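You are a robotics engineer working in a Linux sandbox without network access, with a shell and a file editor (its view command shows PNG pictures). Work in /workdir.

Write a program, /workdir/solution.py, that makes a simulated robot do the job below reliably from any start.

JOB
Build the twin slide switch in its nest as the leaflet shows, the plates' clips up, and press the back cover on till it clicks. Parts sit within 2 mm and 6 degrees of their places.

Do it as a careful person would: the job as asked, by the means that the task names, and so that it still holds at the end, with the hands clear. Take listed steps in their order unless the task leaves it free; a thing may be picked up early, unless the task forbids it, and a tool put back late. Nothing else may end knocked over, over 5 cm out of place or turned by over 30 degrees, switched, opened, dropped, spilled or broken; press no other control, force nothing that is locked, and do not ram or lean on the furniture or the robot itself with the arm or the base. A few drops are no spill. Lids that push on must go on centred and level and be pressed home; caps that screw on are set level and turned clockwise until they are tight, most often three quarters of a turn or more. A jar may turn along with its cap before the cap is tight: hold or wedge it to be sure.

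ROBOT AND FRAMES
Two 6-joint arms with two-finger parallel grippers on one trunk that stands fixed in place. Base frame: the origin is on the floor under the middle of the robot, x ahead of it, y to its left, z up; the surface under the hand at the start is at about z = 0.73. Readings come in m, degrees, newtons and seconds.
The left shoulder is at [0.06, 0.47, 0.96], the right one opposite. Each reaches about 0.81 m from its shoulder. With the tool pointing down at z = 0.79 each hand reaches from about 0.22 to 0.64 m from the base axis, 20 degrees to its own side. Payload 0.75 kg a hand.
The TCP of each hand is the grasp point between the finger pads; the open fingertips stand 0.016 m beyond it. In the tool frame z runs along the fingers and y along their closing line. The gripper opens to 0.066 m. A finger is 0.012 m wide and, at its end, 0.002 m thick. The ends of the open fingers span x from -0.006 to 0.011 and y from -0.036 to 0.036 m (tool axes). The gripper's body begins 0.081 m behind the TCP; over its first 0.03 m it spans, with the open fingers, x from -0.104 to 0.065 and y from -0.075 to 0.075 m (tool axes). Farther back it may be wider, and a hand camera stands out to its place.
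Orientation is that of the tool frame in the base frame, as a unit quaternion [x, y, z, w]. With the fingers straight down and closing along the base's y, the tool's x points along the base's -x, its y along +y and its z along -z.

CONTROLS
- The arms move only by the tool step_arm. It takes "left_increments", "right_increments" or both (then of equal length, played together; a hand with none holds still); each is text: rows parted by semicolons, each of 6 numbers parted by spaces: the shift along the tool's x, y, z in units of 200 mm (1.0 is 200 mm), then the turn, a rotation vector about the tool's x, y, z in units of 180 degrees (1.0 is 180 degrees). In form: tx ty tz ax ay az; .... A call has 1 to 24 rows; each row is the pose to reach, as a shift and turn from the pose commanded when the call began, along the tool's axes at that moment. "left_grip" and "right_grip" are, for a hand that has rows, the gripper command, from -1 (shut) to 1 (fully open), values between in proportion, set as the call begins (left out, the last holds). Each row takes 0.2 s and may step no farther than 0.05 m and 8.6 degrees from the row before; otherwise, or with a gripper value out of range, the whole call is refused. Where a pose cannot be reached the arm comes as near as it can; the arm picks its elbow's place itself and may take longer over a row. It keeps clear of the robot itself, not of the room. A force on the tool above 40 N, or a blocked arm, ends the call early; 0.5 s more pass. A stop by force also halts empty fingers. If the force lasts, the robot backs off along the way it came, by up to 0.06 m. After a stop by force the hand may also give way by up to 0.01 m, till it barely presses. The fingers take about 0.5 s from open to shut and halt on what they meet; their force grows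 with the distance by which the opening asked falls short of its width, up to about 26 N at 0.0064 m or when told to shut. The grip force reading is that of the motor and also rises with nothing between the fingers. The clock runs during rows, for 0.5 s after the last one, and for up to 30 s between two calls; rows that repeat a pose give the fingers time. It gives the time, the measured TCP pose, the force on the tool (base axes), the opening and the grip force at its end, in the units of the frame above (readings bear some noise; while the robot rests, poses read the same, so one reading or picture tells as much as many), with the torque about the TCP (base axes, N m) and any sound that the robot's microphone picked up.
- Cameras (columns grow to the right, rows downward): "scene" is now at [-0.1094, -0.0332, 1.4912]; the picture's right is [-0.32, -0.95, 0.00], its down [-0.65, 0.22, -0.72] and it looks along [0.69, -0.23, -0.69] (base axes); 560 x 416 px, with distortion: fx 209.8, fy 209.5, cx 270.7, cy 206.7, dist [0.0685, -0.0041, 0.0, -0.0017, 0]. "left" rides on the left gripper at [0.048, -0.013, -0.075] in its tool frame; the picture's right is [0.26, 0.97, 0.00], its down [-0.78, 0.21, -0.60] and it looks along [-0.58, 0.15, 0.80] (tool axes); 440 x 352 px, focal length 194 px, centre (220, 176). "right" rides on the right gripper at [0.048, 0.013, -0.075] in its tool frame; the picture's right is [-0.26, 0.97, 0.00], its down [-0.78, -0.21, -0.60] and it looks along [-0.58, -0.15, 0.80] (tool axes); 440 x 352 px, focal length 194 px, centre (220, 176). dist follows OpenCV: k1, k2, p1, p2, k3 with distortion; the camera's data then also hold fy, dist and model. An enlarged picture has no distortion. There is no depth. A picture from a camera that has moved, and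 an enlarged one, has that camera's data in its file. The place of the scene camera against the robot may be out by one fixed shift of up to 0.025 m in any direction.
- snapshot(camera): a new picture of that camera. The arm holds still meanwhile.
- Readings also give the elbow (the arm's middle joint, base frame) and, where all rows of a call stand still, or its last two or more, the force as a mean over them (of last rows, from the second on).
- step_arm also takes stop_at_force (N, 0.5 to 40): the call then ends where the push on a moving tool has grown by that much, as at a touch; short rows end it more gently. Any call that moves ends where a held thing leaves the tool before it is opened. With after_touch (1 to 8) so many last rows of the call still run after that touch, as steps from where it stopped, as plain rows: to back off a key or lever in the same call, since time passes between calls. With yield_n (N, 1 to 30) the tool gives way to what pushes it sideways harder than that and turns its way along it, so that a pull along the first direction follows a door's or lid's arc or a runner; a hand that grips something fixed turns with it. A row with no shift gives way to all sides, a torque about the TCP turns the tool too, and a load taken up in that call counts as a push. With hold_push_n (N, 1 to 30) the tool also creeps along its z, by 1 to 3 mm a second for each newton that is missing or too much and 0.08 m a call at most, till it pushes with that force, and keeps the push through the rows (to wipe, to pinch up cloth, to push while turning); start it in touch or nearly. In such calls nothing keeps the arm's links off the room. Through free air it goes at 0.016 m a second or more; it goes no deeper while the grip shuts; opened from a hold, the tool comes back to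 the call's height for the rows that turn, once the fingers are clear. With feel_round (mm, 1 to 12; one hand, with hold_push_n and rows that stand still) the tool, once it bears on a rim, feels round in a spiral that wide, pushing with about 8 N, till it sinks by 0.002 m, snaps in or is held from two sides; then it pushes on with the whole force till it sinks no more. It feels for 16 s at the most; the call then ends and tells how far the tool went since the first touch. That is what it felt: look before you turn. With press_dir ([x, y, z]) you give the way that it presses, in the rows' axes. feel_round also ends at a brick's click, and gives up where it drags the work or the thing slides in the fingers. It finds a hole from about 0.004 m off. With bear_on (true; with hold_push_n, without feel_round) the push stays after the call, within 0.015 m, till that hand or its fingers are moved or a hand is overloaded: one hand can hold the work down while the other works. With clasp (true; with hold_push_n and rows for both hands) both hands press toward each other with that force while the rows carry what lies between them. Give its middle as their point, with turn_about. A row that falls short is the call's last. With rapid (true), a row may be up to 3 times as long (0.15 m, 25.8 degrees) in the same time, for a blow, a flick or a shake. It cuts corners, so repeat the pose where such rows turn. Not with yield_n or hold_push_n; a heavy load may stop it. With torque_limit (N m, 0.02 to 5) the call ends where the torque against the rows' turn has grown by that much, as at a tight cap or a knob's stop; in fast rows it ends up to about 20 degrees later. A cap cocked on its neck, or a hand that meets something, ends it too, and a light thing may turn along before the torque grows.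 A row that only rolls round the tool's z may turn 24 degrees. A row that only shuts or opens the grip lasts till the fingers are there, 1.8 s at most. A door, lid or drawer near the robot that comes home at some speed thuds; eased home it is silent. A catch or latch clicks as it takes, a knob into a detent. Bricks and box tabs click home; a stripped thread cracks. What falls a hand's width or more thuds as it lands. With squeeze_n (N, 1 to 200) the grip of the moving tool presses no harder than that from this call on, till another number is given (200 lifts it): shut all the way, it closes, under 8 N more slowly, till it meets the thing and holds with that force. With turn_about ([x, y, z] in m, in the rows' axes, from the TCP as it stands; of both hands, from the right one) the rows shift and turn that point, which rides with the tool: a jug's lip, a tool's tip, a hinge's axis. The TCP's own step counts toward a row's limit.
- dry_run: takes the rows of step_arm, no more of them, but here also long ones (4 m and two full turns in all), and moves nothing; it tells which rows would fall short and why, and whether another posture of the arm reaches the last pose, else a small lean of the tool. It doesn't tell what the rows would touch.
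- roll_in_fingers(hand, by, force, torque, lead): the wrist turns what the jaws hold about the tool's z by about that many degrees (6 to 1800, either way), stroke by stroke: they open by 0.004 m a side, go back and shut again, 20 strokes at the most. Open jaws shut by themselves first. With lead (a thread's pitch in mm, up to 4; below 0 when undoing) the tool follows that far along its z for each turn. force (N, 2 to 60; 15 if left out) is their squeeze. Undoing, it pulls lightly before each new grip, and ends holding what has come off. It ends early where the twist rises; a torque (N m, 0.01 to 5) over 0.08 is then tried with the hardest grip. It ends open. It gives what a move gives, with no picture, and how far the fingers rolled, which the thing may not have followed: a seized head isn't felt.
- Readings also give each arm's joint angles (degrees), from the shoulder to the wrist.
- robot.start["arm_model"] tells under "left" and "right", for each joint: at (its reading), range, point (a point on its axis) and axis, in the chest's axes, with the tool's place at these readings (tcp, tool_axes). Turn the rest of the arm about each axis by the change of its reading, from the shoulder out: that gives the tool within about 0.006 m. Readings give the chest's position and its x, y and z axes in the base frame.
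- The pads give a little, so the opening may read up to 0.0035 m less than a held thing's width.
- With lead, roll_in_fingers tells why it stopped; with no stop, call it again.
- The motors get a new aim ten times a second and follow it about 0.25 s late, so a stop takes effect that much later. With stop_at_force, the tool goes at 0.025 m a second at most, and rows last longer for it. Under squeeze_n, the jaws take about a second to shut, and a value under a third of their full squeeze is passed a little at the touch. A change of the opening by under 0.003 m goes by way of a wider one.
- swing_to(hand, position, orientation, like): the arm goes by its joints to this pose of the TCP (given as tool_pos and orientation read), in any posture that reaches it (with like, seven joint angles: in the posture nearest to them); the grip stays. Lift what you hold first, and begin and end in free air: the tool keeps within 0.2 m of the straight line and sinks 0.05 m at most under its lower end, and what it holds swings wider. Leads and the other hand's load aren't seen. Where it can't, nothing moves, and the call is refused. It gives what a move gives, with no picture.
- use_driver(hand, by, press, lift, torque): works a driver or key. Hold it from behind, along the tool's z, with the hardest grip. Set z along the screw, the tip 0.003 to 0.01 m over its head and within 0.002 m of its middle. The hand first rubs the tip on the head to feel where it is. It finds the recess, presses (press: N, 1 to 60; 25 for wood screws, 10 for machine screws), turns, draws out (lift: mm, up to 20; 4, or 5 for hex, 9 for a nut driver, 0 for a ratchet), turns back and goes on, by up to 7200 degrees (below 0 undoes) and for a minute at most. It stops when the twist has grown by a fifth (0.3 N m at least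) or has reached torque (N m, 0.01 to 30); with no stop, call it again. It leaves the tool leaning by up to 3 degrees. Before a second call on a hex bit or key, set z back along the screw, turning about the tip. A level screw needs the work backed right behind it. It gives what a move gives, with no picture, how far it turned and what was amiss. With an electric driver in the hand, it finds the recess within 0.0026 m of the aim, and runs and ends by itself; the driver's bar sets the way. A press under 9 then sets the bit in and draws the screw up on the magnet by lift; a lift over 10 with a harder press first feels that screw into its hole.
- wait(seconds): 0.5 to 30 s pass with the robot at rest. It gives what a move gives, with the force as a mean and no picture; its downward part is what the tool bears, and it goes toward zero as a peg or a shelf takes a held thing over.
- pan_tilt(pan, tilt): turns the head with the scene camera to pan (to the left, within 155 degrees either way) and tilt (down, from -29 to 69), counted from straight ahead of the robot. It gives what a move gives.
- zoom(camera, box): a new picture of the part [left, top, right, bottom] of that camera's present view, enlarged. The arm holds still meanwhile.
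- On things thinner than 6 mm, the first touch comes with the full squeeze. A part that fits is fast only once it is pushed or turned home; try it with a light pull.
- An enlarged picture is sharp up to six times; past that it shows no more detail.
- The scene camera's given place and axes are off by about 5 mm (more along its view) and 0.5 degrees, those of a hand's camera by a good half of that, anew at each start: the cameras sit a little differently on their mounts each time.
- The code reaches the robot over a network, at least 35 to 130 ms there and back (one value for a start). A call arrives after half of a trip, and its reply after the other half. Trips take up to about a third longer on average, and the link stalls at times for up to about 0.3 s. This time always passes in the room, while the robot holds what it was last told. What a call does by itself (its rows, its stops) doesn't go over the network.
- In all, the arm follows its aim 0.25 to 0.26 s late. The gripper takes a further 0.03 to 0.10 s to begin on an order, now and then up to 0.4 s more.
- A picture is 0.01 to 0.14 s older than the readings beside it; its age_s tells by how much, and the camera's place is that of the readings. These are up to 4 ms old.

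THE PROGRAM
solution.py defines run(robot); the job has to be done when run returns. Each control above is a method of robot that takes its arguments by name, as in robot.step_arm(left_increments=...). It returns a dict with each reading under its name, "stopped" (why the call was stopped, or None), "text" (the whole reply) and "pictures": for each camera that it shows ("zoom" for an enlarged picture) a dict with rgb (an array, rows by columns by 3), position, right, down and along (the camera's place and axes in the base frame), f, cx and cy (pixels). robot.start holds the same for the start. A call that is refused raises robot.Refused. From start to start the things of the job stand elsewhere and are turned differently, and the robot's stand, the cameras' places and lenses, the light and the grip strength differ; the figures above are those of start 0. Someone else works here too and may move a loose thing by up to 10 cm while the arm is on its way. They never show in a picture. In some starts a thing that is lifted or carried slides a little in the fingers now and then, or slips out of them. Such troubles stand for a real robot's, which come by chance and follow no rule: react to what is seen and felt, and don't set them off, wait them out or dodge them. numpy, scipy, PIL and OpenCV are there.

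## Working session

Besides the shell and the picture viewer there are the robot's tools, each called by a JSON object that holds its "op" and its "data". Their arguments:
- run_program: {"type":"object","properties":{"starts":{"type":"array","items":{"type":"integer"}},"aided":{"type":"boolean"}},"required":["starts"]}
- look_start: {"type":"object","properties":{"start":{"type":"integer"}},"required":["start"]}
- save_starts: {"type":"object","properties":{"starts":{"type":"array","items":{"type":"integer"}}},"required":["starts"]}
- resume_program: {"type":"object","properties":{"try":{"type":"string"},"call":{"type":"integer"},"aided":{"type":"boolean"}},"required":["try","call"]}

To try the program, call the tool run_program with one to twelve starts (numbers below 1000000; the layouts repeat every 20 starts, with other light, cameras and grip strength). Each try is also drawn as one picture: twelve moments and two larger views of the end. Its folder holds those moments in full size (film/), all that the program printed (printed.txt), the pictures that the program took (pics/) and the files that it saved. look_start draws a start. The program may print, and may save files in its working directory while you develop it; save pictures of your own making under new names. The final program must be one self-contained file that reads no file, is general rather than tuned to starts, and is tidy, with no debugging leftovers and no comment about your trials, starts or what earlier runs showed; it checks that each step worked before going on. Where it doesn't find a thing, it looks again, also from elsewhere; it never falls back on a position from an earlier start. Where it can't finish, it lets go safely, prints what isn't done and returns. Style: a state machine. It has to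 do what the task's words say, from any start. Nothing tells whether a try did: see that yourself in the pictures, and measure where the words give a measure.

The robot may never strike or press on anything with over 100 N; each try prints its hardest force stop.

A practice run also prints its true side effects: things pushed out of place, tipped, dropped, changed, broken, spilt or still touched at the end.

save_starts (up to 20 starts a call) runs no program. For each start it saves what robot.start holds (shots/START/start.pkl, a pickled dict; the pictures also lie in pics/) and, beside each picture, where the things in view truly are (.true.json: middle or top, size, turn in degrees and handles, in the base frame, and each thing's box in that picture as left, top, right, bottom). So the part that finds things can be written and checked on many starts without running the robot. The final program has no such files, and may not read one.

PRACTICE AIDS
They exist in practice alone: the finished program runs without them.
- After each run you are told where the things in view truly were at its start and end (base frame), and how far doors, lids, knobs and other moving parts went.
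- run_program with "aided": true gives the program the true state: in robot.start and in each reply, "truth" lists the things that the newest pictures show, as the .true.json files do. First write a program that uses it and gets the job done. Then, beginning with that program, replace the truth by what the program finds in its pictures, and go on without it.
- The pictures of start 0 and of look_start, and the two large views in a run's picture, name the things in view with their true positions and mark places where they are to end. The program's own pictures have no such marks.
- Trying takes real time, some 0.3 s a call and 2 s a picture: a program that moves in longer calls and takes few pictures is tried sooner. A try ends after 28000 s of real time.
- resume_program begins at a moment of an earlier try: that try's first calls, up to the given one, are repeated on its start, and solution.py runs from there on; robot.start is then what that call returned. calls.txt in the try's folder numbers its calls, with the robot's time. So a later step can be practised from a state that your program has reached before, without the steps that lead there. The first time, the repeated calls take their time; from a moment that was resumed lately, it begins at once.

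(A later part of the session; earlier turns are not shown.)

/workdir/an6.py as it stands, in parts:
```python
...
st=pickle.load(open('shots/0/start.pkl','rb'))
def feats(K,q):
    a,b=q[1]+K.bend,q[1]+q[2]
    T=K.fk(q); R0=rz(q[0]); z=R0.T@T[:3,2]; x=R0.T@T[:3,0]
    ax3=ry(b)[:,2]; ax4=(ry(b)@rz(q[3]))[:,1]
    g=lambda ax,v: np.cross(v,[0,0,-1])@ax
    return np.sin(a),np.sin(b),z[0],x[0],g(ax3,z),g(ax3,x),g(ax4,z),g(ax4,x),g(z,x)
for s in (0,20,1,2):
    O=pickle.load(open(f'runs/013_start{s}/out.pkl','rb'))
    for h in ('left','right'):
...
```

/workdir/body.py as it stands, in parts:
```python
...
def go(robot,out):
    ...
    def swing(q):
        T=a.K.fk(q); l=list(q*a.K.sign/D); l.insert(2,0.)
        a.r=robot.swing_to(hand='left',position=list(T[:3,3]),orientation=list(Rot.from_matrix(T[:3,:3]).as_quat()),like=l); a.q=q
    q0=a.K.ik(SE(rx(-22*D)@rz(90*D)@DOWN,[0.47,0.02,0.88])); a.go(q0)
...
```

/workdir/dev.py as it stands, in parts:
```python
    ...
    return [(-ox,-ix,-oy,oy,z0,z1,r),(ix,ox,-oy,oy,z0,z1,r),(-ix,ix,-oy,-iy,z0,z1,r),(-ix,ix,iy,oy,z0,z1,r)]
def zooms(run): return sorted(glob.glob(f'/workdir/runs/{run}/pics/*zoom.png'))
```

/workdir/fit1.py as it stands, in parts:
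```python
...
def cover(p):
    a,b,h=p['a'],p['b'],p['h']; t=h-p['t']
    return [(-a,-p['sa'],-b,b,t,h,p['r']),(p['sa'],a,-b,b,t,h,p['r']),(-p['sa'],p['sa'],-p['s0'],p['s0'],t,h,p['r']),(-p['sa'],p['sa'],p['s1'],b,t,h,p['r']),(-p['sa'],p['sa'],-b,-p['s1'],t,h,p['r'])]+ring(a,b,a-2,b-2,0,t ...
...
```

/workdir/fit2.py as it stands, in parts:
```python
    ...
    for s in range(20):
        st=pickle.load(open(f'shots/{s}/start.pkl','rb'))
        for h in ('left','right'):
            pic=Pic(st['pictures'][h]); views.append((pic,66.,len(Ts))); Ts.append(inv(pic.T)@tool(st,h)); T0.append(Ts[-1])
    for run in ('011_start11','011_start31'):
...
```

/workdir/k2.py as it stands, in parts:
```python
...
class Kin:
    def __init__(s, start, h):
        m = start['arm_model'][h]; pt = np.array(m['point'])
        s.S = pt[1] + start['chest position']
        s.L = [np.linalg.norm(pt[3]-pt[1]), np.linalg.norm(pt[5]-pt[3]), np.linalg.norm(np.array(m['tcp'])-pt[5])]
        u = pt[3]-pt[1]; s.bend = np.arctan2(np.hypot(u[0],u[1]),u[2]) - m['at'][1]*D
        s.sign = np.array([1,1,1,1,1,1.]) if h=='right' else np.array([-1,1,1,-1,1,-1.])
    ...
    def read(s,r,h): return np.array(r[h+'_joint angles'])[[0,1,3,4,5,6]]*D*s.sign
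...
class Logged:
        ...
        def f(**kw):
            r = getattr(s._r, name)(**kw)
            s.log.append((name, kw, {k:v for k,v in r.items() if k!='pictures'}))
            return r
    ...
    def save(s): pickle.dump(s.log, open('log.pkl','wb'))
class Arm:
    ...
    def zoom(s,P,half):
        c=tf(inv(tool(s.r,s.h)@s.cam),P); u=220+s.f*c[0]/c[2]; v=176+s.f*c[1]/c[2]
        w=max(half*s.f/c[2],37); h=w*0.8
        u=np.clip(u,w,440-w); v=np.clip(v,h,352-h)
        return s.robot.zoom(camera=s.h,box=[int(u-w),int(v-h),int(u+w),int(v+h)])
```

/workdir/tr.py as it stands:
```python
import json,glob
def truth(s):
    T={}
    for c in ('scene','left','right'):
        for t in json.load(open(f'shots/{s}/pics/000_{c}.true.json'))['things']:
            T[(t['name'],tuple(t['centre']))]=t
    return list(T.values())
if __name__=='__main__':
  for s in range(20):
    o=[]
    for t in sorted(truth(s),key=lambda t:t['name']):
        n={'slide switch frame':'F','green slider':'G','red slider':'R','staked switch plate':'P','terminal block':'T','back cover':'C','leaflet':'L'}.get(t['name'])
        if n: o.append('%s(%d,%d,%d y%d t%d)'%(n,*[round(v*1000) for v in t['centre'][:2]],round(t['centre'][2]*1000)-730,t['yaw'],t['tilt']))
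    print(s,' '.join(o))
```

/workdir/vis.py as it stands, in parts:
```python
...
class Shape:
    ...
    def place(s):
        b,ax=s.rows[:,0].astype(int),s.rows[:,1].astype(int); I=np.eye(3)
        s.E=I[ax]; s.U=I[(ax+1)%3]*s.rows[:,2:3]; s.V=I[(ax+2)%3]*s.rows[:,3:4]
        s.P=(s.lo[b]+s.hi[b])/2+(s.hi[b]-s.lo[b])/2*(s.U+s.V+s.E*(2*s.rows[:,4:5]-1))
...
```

View /tmp/m.png

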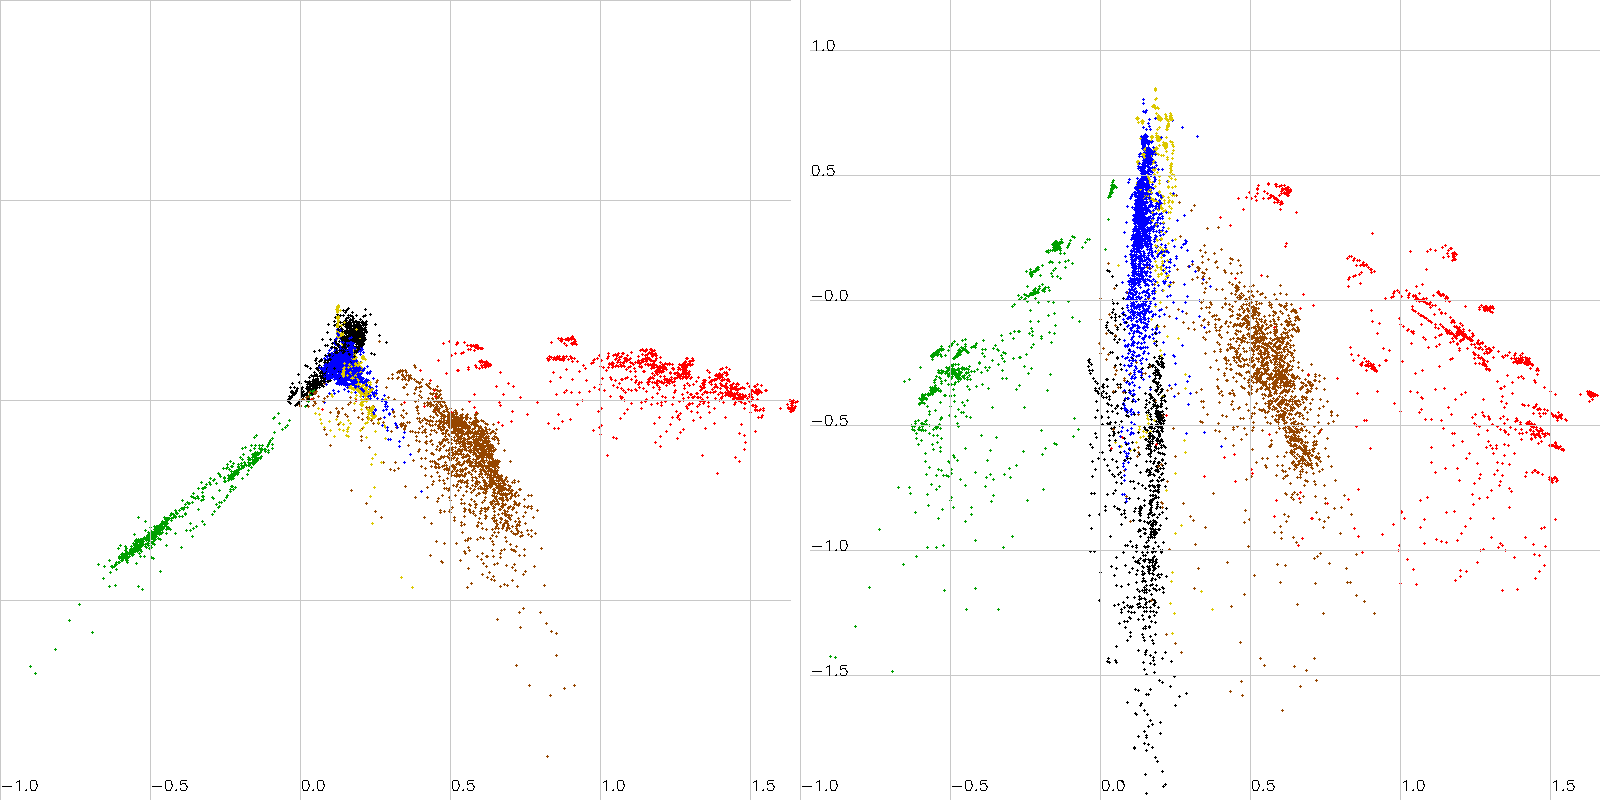

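```bash
mkdir -p /workdir/src; cd /workdir
cat > src/p1_base.py <<'E'
"""Builds the twin slide switch in its nest: frame, sliders, plates, terminal blocks, cover.

The scene camera maps the bench. The hand cameras measure every part, its place in the fingers
and its seat by fitting edge models. A state machine (class Job) picks, seats and checks the parts.
"""
from collections import namedtuple
from itertools import product

import cv2
import numpy as np
from scipy.spatial.transform import Rotation

MM = 1e-3
DEG = np.pi / 180
BENCH = 0.73
X, Y, Z = np.eye(3)


# ---------------------------------------------------------------- poses (4 x 4 matrices)

def shift(x, y=None, z=None):
    T = np.eye(4)
    T[:3, 3] = x if y is None else (x, y, z)
    return T


def turn(vector, about=(0, 0, 0)):
    """The rotation by a rotation vector about a point."""
    T = np.eye(4)
    T[:3, :3] = cv2.Rodrigues(np.asarray(vector, float))[0]
    T[:3, 3] = about - T[:3, :3] @ about
    return T


def inverse(T):
    U = np.eye(4)
    U[:3, :3] = T[:3, :3].T
    U[:3, 3] = -T[:3, 3] @ T[:3, :3]
    return U


def apply(T, points):
    return np.asarray(points, float) @ T[:3, :3].T + T[:3, 3]


def rotvec(T):
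    return Rotation.from_matrix(T[:3, :3]).as_rotvec()


def norm(v):
    return np.linalg.norm(v, axis=-1)


def angle(A, B):
    return np.arccos(np.clip((np.sum(A[:3, :3] * B[:3, :3]) - 1) / 2, -1, 1))


def blend(A, B, share):
    """The pose that lies the given share of the way from A to B."""
    T = A @ turn(share * rotvec(inverse(A) @ B))
    T[:3, 3] += share * (B[:3, 3] - A[:3, 3])
    return T


def ramp(value, middle, width):
    return np.clip((value - middle) / width + 0.5, 0, 1)


HALF_TURN = turn(np.pi * Z)
E
cat > src/p2_shapes.py <<'E'


# ---------------------------------------------------------------- shapes of the things

class Shape:
    """A union of boxes (x0, x1, y0, y1, z0, z1, edge radius; mm) with points along its edges."""

    def __init__(self, boxes, spacing=1.5):
        boxes = np.array(boxes, float) * MM
        self.low, self.high = boxes[:, 0:6:2], boxes[:, 1:6:2]
        self.centre = (self.low.min(0) + self.high.max(0)) / 2
        self.radius = norm(self.high.max(0) - self.centre)
        self.corners = np.array([list(product(*zip(a, b))) for a, b in zip(self.low, self.high)])
        rows = []
        for low, high, radius in zip(self.low, self.high, boxes[:, 6]):
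            for k, i, j in product(range(3), (-1, 1), (-1, 1)):
                along, u, v = np.roll(np.eye(3), -k, 0) * [[1], [i], [j]]
                count = int((high - low)[k] / (spacing * MM))
                for t in (np.arange(count) + 0.5) / max(count, 1) if count > 1 else ():
                    point = (low + high) / 2 + (high - low) / 2 * (u + v + along * (2 * t - 1))
                    rows.append(np.r_[point, along, u, v, radius])
        rows = np.array(rows)
        point, u, v = rows[:, 0:3], rows[:, 6:9], rows[:, 9:12]
        across, beside_u, beside_v = (self.distance(point + 0.06 * MM * d) < 0 for d in (u + v, u - v, v - u))
        convex = ~(across | beside_u | beside_v)
        keep = convex | (across.astype(int) + beside_u + beside_v == 2)
        outward = np.where((across & beside_u)[:, None], -u, u) + np.where((across & beside_v)[:, None], -v, v)
        self.point, self.along, self.u, self.v = point[keep], rows[keep, 3:6], u[keep], v[keep]
        self.outward, self.convex, self.rounding = outward[keep], convex[keep], (rows[:, 12] * convex)[keep]

    def distance(self, points):
        """How far points lie outside the shape; negative inside."""
        gap = np.maximum(self.low - points[:, None], points[:, None] - self.high)
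        return (norm(np.maximum(gap, 0)) + np.minimum(gap.max(2), 0)).min(1)

    def hides(self, points, eye, grow=0.0):
        """Which of the points the shape hides from an eye."""
        ray = (eye - points + 1e-12)[:, None]
        a, b = (self.low - grow - points[:, None]) / ray, (self.high + grow - points[:, None]) / ray
        enter, leave = np.minimum(a, b).max(2), np.maximum(a, b).min(2)
        return ((leave > np.maximum(enter, 0)) & (enter < 1)).any(1)

    def edges(self, eye, every=1):
        """Points of the edges that an eye sees, their directions and how well they tend to show."""
        k = np.arange(0, len(self.point), every)
        k = k[~self.hides(self.point[k] + 0.05 * MM * self.outward[k], eye)]
        u, v, rounding = self.u[k], self.v[k], self.rounding[k]
        a, b = (np.sum((eye - self.point[k]) * side, 1) for side in (u, v))
        outline = (a * b < 0) & self.convex[k]
        normal = np.where(outline[:, None], u * np.abs(b)[:, None] + v * np.abs(a)[:, None], u + v)
        points = self.point[k] + rounding[:, None] * (normal / norm(normal)[:, None] - u - v)
        return points, self.along[k], np.where(outline, 1.0, np.where(rounding > 0, 0.15, 0.5))


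class Fingers(Shape):
    """The two wedge fingers in the tool frame, at a given opening."""
    TIP = np.array([3.1, 0, 16]) * MM
    HALF_WIDTH = 4.9 * MM

    def __init__(self, gap, length=40 * MM):
        def section(side, back):
            x0, x1 = -1.8 * MM - 0.367 * back, 8 * MM + 0.198 * back
            y0, y1 = side * (gap / 2 + 0.10 * back), side * (gap / 2 + 1.5 * MM + 0.45 * back)
            return np.array([(x, y, self.TIP[2] - back) for x, y in ((x0, y0), (x1, y0), (x1, y1), (x0, y1))])

        self.centre, self.faces, rows = self.TIP, [], []
        self.corners = np.array([np.r_[section(side, 0), section(side, 70 * MM)] for side in (-1, 1)])
        for side in (-1, 1):
            tip, root = section(side, 0), section(side, length)
            normals = side * np.cross(root - tip, np.roll(tip, -1, 0) - tip)
            normals = np.r_[normals / norm(normals)[:, None], [Z]]
            self.faces.append((normals, np.sum(normals * tip[[0, 1, 2, 3, 0]], 1)))
            for k in range(4):
                for end, other, count in ((root[k], normals[k - 1], 24), (tip[(k + 1) % 4], Z, 2 if k % 2 else 8)):
                    way = end - tip[k]
                    rows += [np.r_[tip[k] + way * (n + 0.5) / count, way / norm(way), normals[k], other]
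                             for n in range(count)]
        self.point, self.along, self.u, self.v = np.split(np.array(rows), 4, axis=1)
        self.outward, self.rounding = self.u + self.v, np.full(len(rows), 1e-6)
        self.convex = self.rounding > 0

    def hides(self, points, eye, grow=0.0):
        hidden = np.zeros(len(points), bool)
        for normals, offsets in self.faces:
            slope = (eye - points) @ normals.T + 1e-12
            t = (offsets + grow - points @ normals.T) / slope
            hidden |= np.where(slope > 0, t, 1).min(1) > np.where(slope < 0, t, 0).max(1)
        return hidden


def slab(x, y, z0, z1, radius=0.0, at=(0, 0)):
    return [(at[0] - x, at[0] + x, at[1] - y, at[1] + y, z0, z1, radius)]


def holed(x, y, z0, z1, hole_x, hole_y, hole_at):
    """A slab with rectangular holes in a row along y."""
    limits = [-y] + [c + side * hole_y for c in hole_at for side in (-1, 1)] + [y]
    return ([(-x, -hole_x, -y, y, z0, z1, 0), (hole_x, x, -y, y, z0, z1, 0)]
            + [(-hole_x, hole_x, a, b, z0, z1, 0) for a, b in zip(limits[::2], limits[1::2])])


def frame_boxes():
    boxes = holed(29.3, 31.7, 0, 3.65, 9, 5.35, (-18.05, 18.05))
    for side in (-1, 1):
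        boxes += slab(1.4, 29.3, 3.65, 20.6, 0.8, (25.6 * side, 0))
        for y in (-28.1, -7.95, 7.95, 28.1):
            boxes += slab(5.95, 1.2, 3.65, 20.6, 0.8, (18.25 * side, y))
    return boxes


NEST = Shape(slab(49.3, 41.6, 0, 3.4) + holed(49.3, 41.6, 3.4, 15.73, 15.05, 25.7, (0,))
             + holed(49.3, 41.6, 15.73, 18.6, 29.8, 31.95, (0,)), 2.0)
RACK = Shape(slab(28.8, 47.7, 0, 6) + slab(15.3, 4, 6, 14, 0, (0, -24)) + slab(15.3, 4, 6, 14, 0, (0, 24)), 2.0)
FRAME = Shape(frame_boxes(), 2.0)
SLIDER = Shape(slab(4.9, 4.7, 0, 14, 0.6) + slab(21, 8.4, 14, 21.3, 0.5)
               + slab(1, 8.4, 21.3, 24.3, 0.8, (-20, 0)) + slab(1, 8.4, 21.3, 24.3, 0.8, (20, 0)))
PLATE = Shape(slab(18.6, 8.45, 0, 4.8, 0.8), 1.0)
TERMINAL = Shape(slab(23.4, 8.4, 0, 8.4, 0.2) + sum((slab(2.35, 0.65, 8.4, 18, 0.2, (x, 0)) for x in (-12, 0, 12)), []))
COVER = Shape(holed(29.3, 31.7, 22.5, 25, 16.6, 2.8, (-18.1, 18.1)) + holed(29.3, 31.7, 0, 22.5, 27.3, 29.6, (0,)), 2.0)
E
cat > src/p3_vision.py <<'E'


# ---------------------------------------------------------------- seeing

Sighting = namedtuple('Sighting', 'pose quality seen')


class Picture:
    """An undistorted picture and the pose of its camera."""

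    def __init__(self, data, correction=np.eye(4)):
        self.rgb = np.asarray(data['rgb'])[..., :3].astype(np.float32)
        self.size = np.array(self.rgb.shape[1::-1])
        self.focal, self.middle = data['f'], np.array([data['cx'], data['cy']]) - 0.5
        self.given = shift(data['position'])
        axes = np.array([data['right'], data['down'], data['along']]).T
        self.given[:3, :3] = Rotation.from_matrix(axes).as_matrix()
        self.pose = self.given @ correction
        self.smooth = cv2.GaussianBlur(self.rgb, (0, 0), 0.8)
        self.maps = None

    @property
    def eye(self):
        return self.pose[:3, 3]

    def pixels(self, points):
        local = apply(inverse(self.pose), points)
        return self.middle + self.focal * local[..., :2] / np.maximum(local[..., 2:], 0.005)

    def scale(self, point):
        """The size of a pixel at a point."""
        return (point - self.eye) @ self.pose[:3, 2] / self.focal

    def rays(self, pixels):
        flat = (pixels - self.middle) / self.focal
        return np.concatenate([flat, np.ones_like(flat[..., :1])], -1) @ self.pose[:3, :3].T

    def ground(self, pixels, height):
        rays = self.rays(pixels)
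        return self.eye + rays * (height - self.eye[2]) / rays[..., 2:]

    def shows(self, pixels, border=3):
        return np.all((pixels > border) & (pixels < self.size - 1 - border), -1)

    def silhouette(self, things, grow=0):
        """A mask of the (shape, pose) pairs, grown by some pixels."""
        mask = np.zeros(self.rgb.shape[:2], np.uint8)
        for shape, pose in things:
            for corners in self.pixels(apply(pose, shape.corners)):
                hull = cv2.convexHull(np.round(corners * 8).astype(np.int32))
                cv2.fillConvexPoly(mask, hull, 1, shift=3)
        return cv2.dilate(mask, np.ones((2 * int(grow) + 1,) * 2, np.uint8)) > 0

    def colour(self, name):
        """How much each pixel has the named colour, judged against the green mat around it."""
        if self.maps is None:
            logs = np.log(self.smooth + 8)
            tone = np.dstack([logs.mean(2), logs[..., 0] - logs[..., 1], logs[..., 2] - logs[..., 1]])
            greenish = (tone[..., 1] < -0.07) & (tone[..., 1] > -0.36) & (tone[..., 2] < -0.03)
            usual = np.median(tone[greenish], 0) if greenish.mean() > 0.02 else np.array([4.8, -0.17, -0.16])
            weight = (norm((tone - usual) * [0.12, 1, 1]) < 0.08).astype(np.float32)[..., None]
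            sums = cv2.resize(np.dstack([tone * weight, weight]), None, fx=1 / 8, fy=1 / 8, interpolation=cv2.INTER_AREA)
            sums = cv2.resize(cv2.GaussianBlur(sums, (0, 0), 5), tuple(self.size))
            light, a, b = np.moveaxis(tone - (sums[..., :3] + 0.02 * usual) / (sums[..., 3:] + 0.02), 2, 0)
            strength, hue = np.hypot(a - 0.16, b - 0.14), np.arctan2(b - 0.14, a - 0.16) / DEG
            greyness = 0.78 * a + 0.62 * b
            grey = ramp(greyness, 0.09, 0.08) * ramp(-strength, -0.22, 0.1)
            warm = ramp(strength, 0.2, 0.12) * ramp(hue, -85, 20) * ramp(-hue, -30, 20)
            maps = {'green': ramp(-greyness, 0.13, 0.1),
                    'red': warm * ramp(hue, -19, 10),
                    'brown': warm * ramp(-hue, 17, 10),
                    'dark': grey * ramp(-light, 0.25, 0.3),
                    'pale': grey * ramp(light, -0.6, 0.4),
                    'mat': ramp(-np.hypot(a, b), -0.11, 0.08) * ramp(light, -1.1, 0.3)}
            self.maps = {key: value.astype(np.float32) for key, value in maps.items()}
        return self.maps[name]


def sample(image, pixels):
    pixels = pixels.astype(np.float32)
    return cv2.remap(image, pixels[..., 0], pixels[..., 1], cv2.INTER_LINEAR, borderMode=cv2.BORDER_REPLICATE)


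def edges_in_view(picture, shape, pose, others, every=1):
    """The shape's edge points that the picture shows, and their share of those that it could show."""
    points, along, weight = shape.edges(apply(inverse(pose), picture.eye), every)
    world = apply(pose, points)
    keep = picture.shows(picture.pixels(world))
    for other, other_pose in others:
        back = inverse(other_pose)
        grow = 0.6 * MM if isinstance(other, Fingers) else 0.3 * MM
        keep &= ~other.hides(apply(back, world), apply(back, picture.eye), grow)
    return points[keep], along[keep], weight[keep], weight[keep].sum() / max(weight.sum(), 1e-9)


def edge_normals(picture, pose, points, along):
    pixels = picture.pixels(apply(pose, points))
    tangent = picture.pixels(apply(pose, points + 0.1 * MM * along)) - pixels
    return pixels, tangent[:, ::-1] * [-1, 1] / (norm(tangent)[:, None] + 1e-12)


def nearest_edges(picture, pixels, normals, reach):
    """For each pixel, the distance along its normal to a picture edge and that edge's contrast."""
    steps = np.arange(-np.ceil(reach) - 1, np.ceil(reach) + 1.5, 0.5)
    lines = pixels[:, None] + normals[:, None] * steps[:, None]
    tangent = (normals[:, ::-1] * [1, -1])[:, None]
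    profile = sum(sample(picture.smooth, lines + side * tangent) for side in (-2, 0, 2)) / 3
    slope = norm(profile[:, 2:] - profile[:, :-2]) / np.sqrt(profile[:, 1:-1].mean(2) / 100 + 0.1)
    peaks = (slope[:, 1:-1] >= slope[:, 2:]) & (slope[:, 1:-1] > slope[:, :-2])
    best = np.argmax(np.sqrt(slope[:, 1:-1]) * peaks * np.exp(-(steps[2:-2] / reach) ** 2), 1)
    row = np.arange(len(pixels))
    a, b, c = (slope[row, best + k] for k in range(3))
    return steps[best + 2] + np.clip(0.25 * (a - c) / np.minimum(a - 2 * b + c, -1e-6), -1, 1), b * peaks[row, best]


def fit(picture, shape, pose, spread, others=(), reach=2.5, prior=None, axes=np.eye(3)):
    """Draws a pose onto the picture's edges within reach (mm). The spread says how far the pose
    may lie from the prior: along the axes in mm, then about them in degrees."""
    prior = pose if prior is None else prior
    stiffness = 1 / (np.array(spread) * np.repeat([MM, DEG], 3)) ** 2
    scale = picture.scale(apply(pose, shape.centre))
    wide, tight = max(reach * MM / scale, 2.5), max(0.5 * MM / scale, 1.5)
    for span in np.geomspace(max(wide, tight), tight, 5):
        points, along, weight, seen = edges_in_view(picture, shape, pose, others)
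        if len(points) < 12:
            return Sighting(pose, 0.0, 0.0)
        pixels, normals = edge_normals(picture, pose, points, along)
        miss, contrast = nearest_edges(picture, pixels, normals, span)
        centre, world = apply(pose, shape.centre), apply(pose, points)
        push = np.c_[normals * picture.focal, -np.sum(normals * (pixels - picture.middle), 1)]
        push = push @ picture.pose[:3, :3].T / (picture.scale(world) * picture.focal)[:, None]
        rates = np.c_[push @ axes, np.cross(world - centre, push) @ axes]
        astray = np.r_[(centre - apply(prior, shape.centre)) @ axes, rotvec(pose @ inverse(prior)) @ axes]
        trust = weight * np.minimum(contrast / 12, 1) / (1 + (0.35 * MM / scale) ** 2)
        step = np.zeros(6)
        for width in (0.7, 0.4, 0.3):
            w = trust / (1 + ((miss - rates @ step) / (width * span)) ** 2) ** 2
            step = np.linalg.solve(rates.T @ (rates * w[:, None]) + np.diag(stiffness),
                                   rates.T @ (w * miss) - stiffness * astray)
        pose = shift(axes @ step[:3]) @ turn(axes @ step[3:], centre) @ pose
    found = ramp(contrast, 4, 4) * np.exp(-((miss - rates @ step) / (0.7 * tight)) ** 2)
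    return Sighting(pose, np.sum(weight * found) / weight.sum(), seen)


def colour_match(picture, shape, pose, colour, others):
    """How much more of the colour lies inside the shape's outline than just outside it."""
    pixel = picture.scale(apply(pose, shape.centre))
    free = ~picture.silhouette([thing for thing in others if isinstance(thing[0], Fingers)], 2)
    inside = picture.silhouette([(shape, pose)]) & free
    ring = picture.silhouette([(shape, pose)], max(3 * MM / pixel, 2)) & free & ~inside
    if not inside.any() or not ring.any():
        return 0.0
    return picture.colour(colour)[inside].mean() - picture.colour(colour)[ring].mean()


def match_templates(picture, shape, colour, poses, radius, others):
    """Slides each pose across the picture by up to the radius; gives (score, pose) for its best place."""
    centre = apply(poses[0], shape.centre)
    cell = max(0.9 * MM, picture.scale(centre))
    shrink, span = picture.scale(centre) / cell, int(radius / cell) + 1
    half = span + int(1.6 * shape.radius / cell) + 12
    origin = picture.pixels(centre) * shrink - half
    grid = (np.dstack(np.mgrid[:2 * half + 1, :2 * half + 1][::-1]) + origin) / shrink
    blocked = picture.silhouette([thing for thing in others if isinstance(thing[0], Fingers)], 2 / shrink)
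    free = picture.shows(grid, 1) & (sample(blocked.astype(np.float32), grid) < 0.5)
    patch = sample(cv2.GaussianBlur(picture.rgb, (0, 0), 0.7 / shrink), grid)
    dx, dy = (cv2.Sobel(np.sqrt(patch + 10), cv2.CV_32F, *order) / 8 for order in ((1, 0), (0, 1)))
    size = np.sqrt(np.sum(dx * dx + dy * dy, 2)) + 1e-6
    maps = []
    for heading in np.arange(12) * np.pi / 12:
        agree = (norm(dx * np.cos(heading) + dy * np.sin(heading)) / size) ** 8 * np.minimum(size / 0.4, 1)
        agree = cv2.dilate(np.where(free, agree, 0.3).astype(np.float32), np.ones((3, 3), np.uint8))
        maps.append(cv2.GaussianBlur(agree, (0, 0), 0.9))
    maps.append(np.where(free, sample(picture.colour(colour), grid), 0.35).astype(np.float32))
    windows = np.lib.stride_tricks.sliding_window_view(np.array(maps), (2 * span + 1,) * 2, (1, 2))
    probes = np.mgrid[-1:1:19j, -1:1:19j].reshape(2, -1).T * (shape.radius + 3 * MM) / picture.scale(centre)
    results = []
    for pose in poses:
        middle, back = apply(pose, shape.centre), inverse(pose)
        eye = apply(back, picture.eye)
        points, along, weight = shape.edges(eye, 1 + len(shape.point) // 170)
        pixels, normals = edge_normals(picture, pose, points, along)
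        layer = np.round(np.arctan2(normals[:, 1], normals[:, 0]) / np.pi * 12).astype(int) % 12
        spots = picture.pixels(middle) + probes
        far = apply(back, picture.eye + 3 * picture.rays(spots))
        inside = shape.hides(far, eye)
        ring = shape.hides(far, eye, 3.5 * MM) & ~inside
        pixels = np.r_[pixels, spots[inside], spots[ring]]
        layer = np.r_[layer, np.full(inside.sum() + ring.sum(), 12)]
        weight = np.r_[weight / weight.sum(), inside[inside] * 0.6 / inside.sum(), ring[ring] * -0.6 / ring.sum()]
        u, v = np.clip(np.round(pixels * shrink - origin).astype(int) - span, 0, 2 * (half - span)).T
        score = np.tensordot(weight.astype(np.float32), windows[layer, v, u], 1)
        best = np.array(np.unravel_index(score.argmax(), score.shape))[::-1] - span
        moved = picture.ground(picture.pixels(middle) + best / shrink, middle[2])
        results.append((score.max(), shift(moved - middle) @ pose))
    return results


def search(picture, shape, colour, poses, radius, spread, others=(), tries=5):
    """The best sighting of a shape that lies within the radius of one of the poses."""
    results = sorted(match_templates(picture, shape, colour, poses, radius, others), key=lambda r: -r[0])
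    best, tried = Sighting(poses[0], 0.0, 0.0), []
    for score, pose in results:
        if len(tried) == tries or score < 0.7 * results[0][0]:
            break
        if any(angle(pose, old) < 12 * DEG and norm(pose[:3, 3] - old[:3, 3]) < 5 * MM for old in tried):
            continue
        tried.append(pose)
        rough = fit(picture, shape, pose, spread, others, 3.5)
        found = fit(picture, shape, rough.pose, spread, others, 1.5, pose)
        quality = 0.65 * found.quality + 0.35 * colour_match(picture, shape, found.pose, colour, others)
        if quality * min(1, 0.3 + found.seen) > best.quality:
            best = Sighting(found.pose, quality * min(1, 0.3 + found.seen), found.seen)
    return best
E
cat > d2.py <<'E'
import os
for _f in ('p1_base','p2_shapes','p3_vision','p4_arm','p5_plan','p6_job'):
    if os.path.exists(f'/workdir/src/{_f}.py'): exec(compile(open(f'/workdir/src/{_f}.py').read(),_f,'exec'))
import json,glob,pickle,time,sys
from PIL import Image
np.set_printoptions(precision=2, suppress=True, linewidth=200)
def raw(f):
    p=json.load(open(f[:-4]+'.json')); p['rgb']=np.array(Image.open(f).convert('RGB')); return p
def load(f): return Picture(raw(f))
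def zooms(run): return sorted(glob.glob(f'/workdir/runs/{run}/pics/*zoom.png'))
def draw(pic,items,scale=1.0,gain=1.3,text='',others=()):
    im=cv2.resize((255*(pic.rgb/255.)**(1/gain)).astype(np.uint8),None,fx=scale,fy=scale,interpolation=cv2.INTER_CUBIC)
    for k,(sh,T) in enumerate(items):
        P,E,w,_=edges_in_view(pic,sh,T,[o for j,o in enumerate(items) if j!=k]+list(others))
        for p,ww in zip(pic.pixels(apply(T,P)),w):
            cv2.circle(im,tuple((((p+.5)*scale-.5)*16).astype(int)),10,[(255,0,255),(255,255,0),(0,80,255)][k%3] if ww==1 else (0,255,255),-1,cv2.LINE_AA,4)
    cv2.putText(im,text,(3,14),0,.45,(0,0,0),3); cv2.putText(im,text,(3,14),0,.45,(255,255,255),1)
    return im
def sheet(ims,cols=3,out='/tmp/m.png'):
    h=max(i.shape[0] for i in ims); w=max(i.shape[1] for i in ims)
    M=np.zeros((h*((len(ims)+cols-1)//cols),w*cols,3),np.uint8)
    for k,i in enumerate(ims): M[k//cols*h:k//cols*h+i.shape[0],k%cols*w:k%cols*w+i.shape[1]]=i
    Image.fromarray(M).save(out)
def tint(pic):
    cols={'green':(0,255,0),'red':(255,0,0),'brown':(200,130,0),'dark':(0,0,255),'pale':(255,255,255),'mat':(0,70,40)}
    return np.clip(sum(pic.colour(k)[...,None]*np.array(c) for k,c in cols.items()),0,255).astype(np.uint8)
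exec(open('/workdir/tr.py').read().split('if __name')[0])
E
export OMP_NUM_THREADS=1 OPENBLAS_NUM_THREADS=1; rm -f /tmp/m.png; python3 -c "
exec(open('d2.py').read())
print([len(s.point) for s in (NEST,RACK,FRAME,SLIDER,PLATE,TERMINAL,COVER)])
ims=[tint(load(f'runs/006_start{s}/pics/004_zoom.png'))[60:340] for s in (0,1,4,6,7,9)]
z=zooms('011_start31'); ims+=[tint(load(z[i]))[40:320] for i in (1,7,12,17,21,25)]
sheet(ims,3)"
```

```text
[804, 496, 984, 312, 228, 296, 698]
```

View /tmp/m.png

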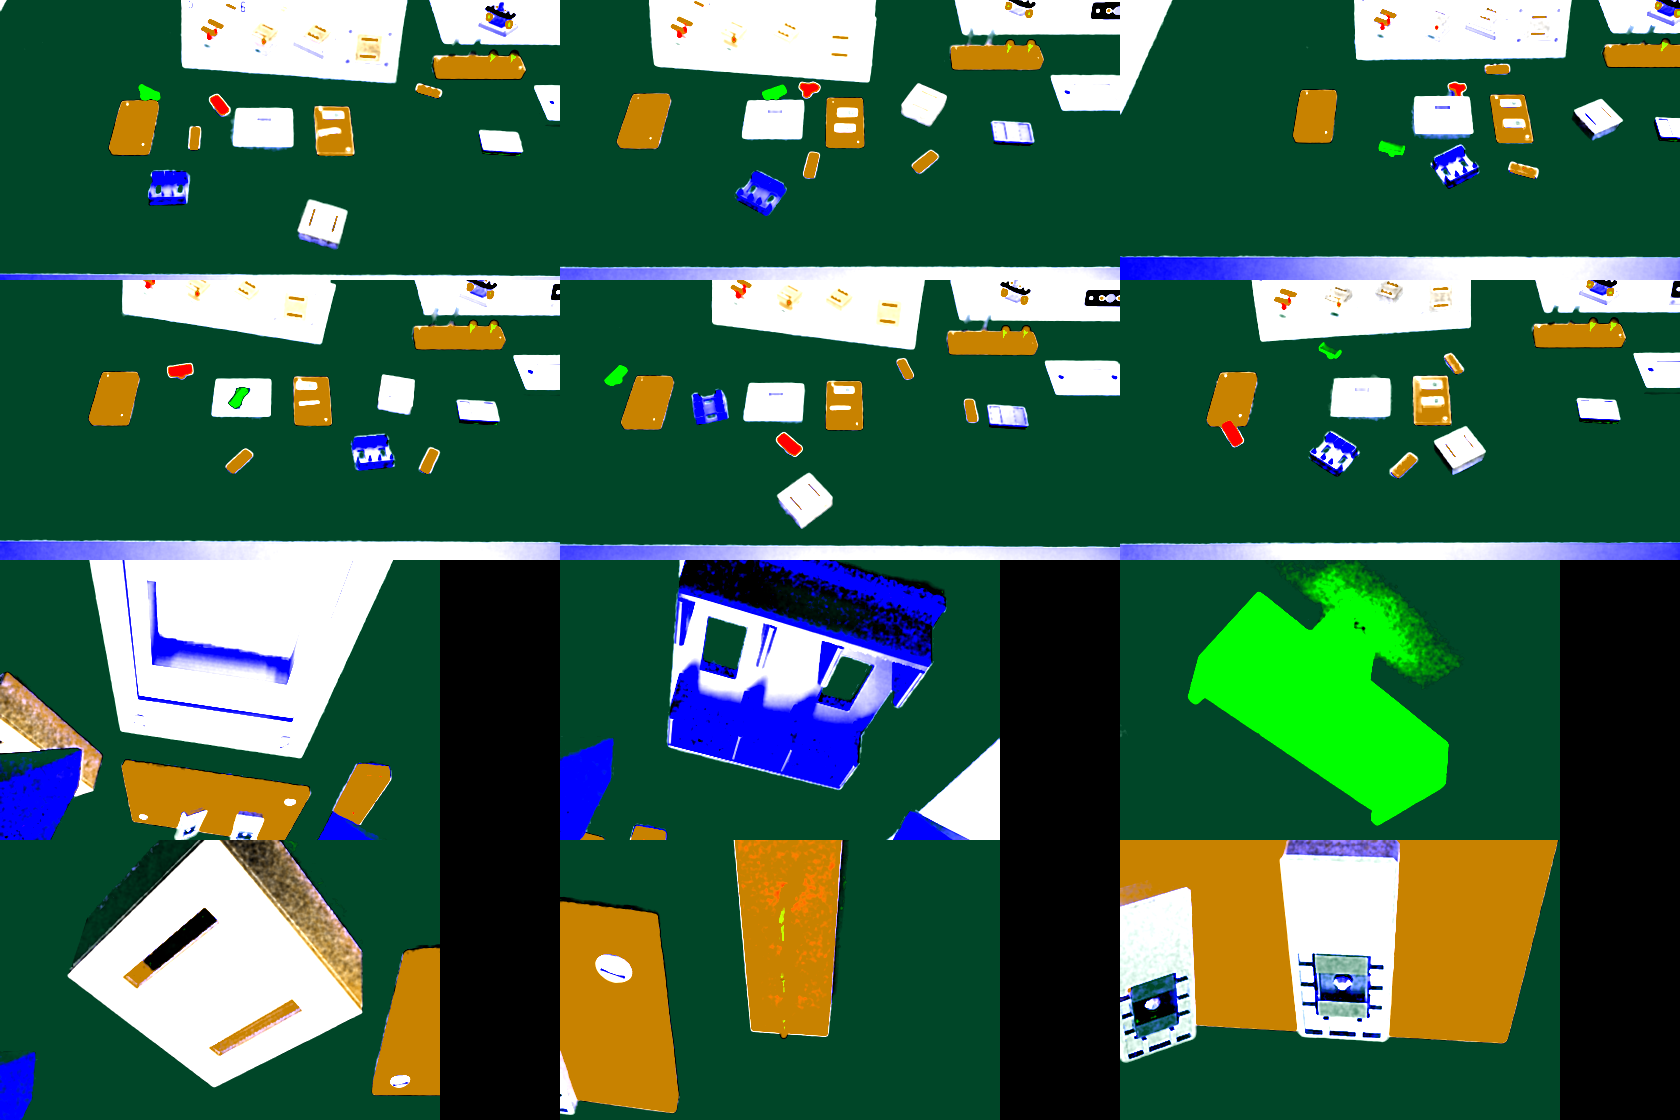

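```bash
cd /workdir; export OMP_NUM_THREADS=1 OPENBLAS_NUM_THREADS=1; python3 - <<'E'
s=open('src/p3_vision.py').read()
s=s.replace("'dark': grey * ramp(-light, 0.25, 0.3),","'dark': np.maximum(grey * ramp(-light, 0, 0.4), ramp(-light, 1.1, 0.4)),")
open('src/p3_vision.py','w').write(s)
exec(open('an6.py').read().split('for s in (0,20')[0])
U=[];Dn=[];F=[]
for s in (0,20,1,2):
    O=pickle.load(open(f'runs/013_start{s}/out.pkl','rb'))
    for h in ('left','right'):
        K=Kin(st,h)
        U+=[(o[4]-o[5])/D for o in O if o[0]==h and o[2]==0 and o[3]==1]; Dn+=[(o[4]-o[5])/D for o in O if o[0]==h and o[2]==0 and o[3]==-1]
        F+=[feats(K,o[4]) for o in O if o[0]==h and o[2]==0 and o[3]==1]
U,Dn,F=map(np.array,(U,Dn,F)); one=np.ones((len(F),1))
for j,c in enumerate([[0],[0,2],[1,2],[4,5],[6,7],[8]]):
    A=np.c_[one,F[:,c]]
    print(j,'sag',np.linalg.lstsq(A,(U+Dn)[:,j]/2,rcond=None)[0],'fric',np.linalg.lstsq(A,(U-Dn)[:,j]/2,rcond=None)[0])
print(st['arm_model']['left']['range'],st['arm_model']['right']['range'],st['arm_model']['left'].keys())
print(open('runs/011_start11/pics/141_zoom.json').read()); print(open('runs/006_start0/pics/004_zoom.json').read()); print({k:v for k,v in st['pictures']['scene'].items() if k!='rgb'})
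print([ (s,[c for c in ('left','right') if 'dist' in pickle.load(open(f'shots/{s}/start.pkl','rb'))['pictures'][c]], pickle.load(open(f'shots/{s}/start.pkl','rb'))['pictures']['left']['f']) for s in range(0,20,3)])
E
```

```text
0 sag [ 0.05 -0.06] fric [0.09 0.06]
1 sag [-0.63 -1.14 -0.21] fric [0.78 0.55 0.06]
2 sag [ 0.31 -0.76 -0.  ] fric [ 0.66 -0.39  0.03]
3 sag [-0.   -0.35  0.03] fric [0.11 0.06 0.03]
4 sag [ 0.02 -0.31  0.02] fric [ 0.21  0.02 -0.03]
5 sag [0.01 0.05] fric [ 0.13 -0.15]
[[-175.0, 175.0], [-104.0, 70.0], [0.0, 0.0], [2.0, 178.0], [-175.0, 175.0], [-105.0, 126.0], [-175.0, 175.0]] [[-175.0, 175.0], [-104.0, 70.0], [0.0, 0.0], [2.0, 178.0], [-175.0, 175.0], [-105.0, 126.0], [-175.0, 175.0]] dict_keys(['at', 'range', 'point', 'axis', 'slides', 'tcp', 'tool_axes'])
{"position": [0.3027, 0.286, 0.9865], "right": [-0.2606, 0.9652, 0.0227], "down": [0.7872, 0.1988, 0.5838], "along": [0.559, 0.17, -0.8116], "f": 388.4, "cx": 220.0, "cy": 212.0, "age_s": 0.042}
{"position": [-0.1115, -0.0002, 1.4803], "right": [-0.0012, -1.0, 0.0], "down": [-0.7653, 0.0009, -0.6437], "along": [0.6437, -0.0008, -0.7653], "f": 527.9, "cx": 280.9, "cy": 179.0, "age_s": 0.022}
{'position': array([-0.11, -0.03,  1.49]), 'right': array([-0.32, -0.95,  0.  ]), 'down': array([-0.65,  0.22, -0.72]), 'along': array([ 0.69, -0.23, -0.69]), 'f': 209.8, 'cx': 270.7, 'cy': 206.7, 'fy': 209.5, 'dist': array([ 0.07, -0.  ,  0.  , -0.  ,  0.  ]), 'model': 'radial', 'age_s': 0.049}
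[(0, [], 194.2), (3, [], 194.2), (6, [], 194.2), (9, [], 194.2), (12, [], 194.2), (15, [], 194.2), (18, [], 194.2)]
```

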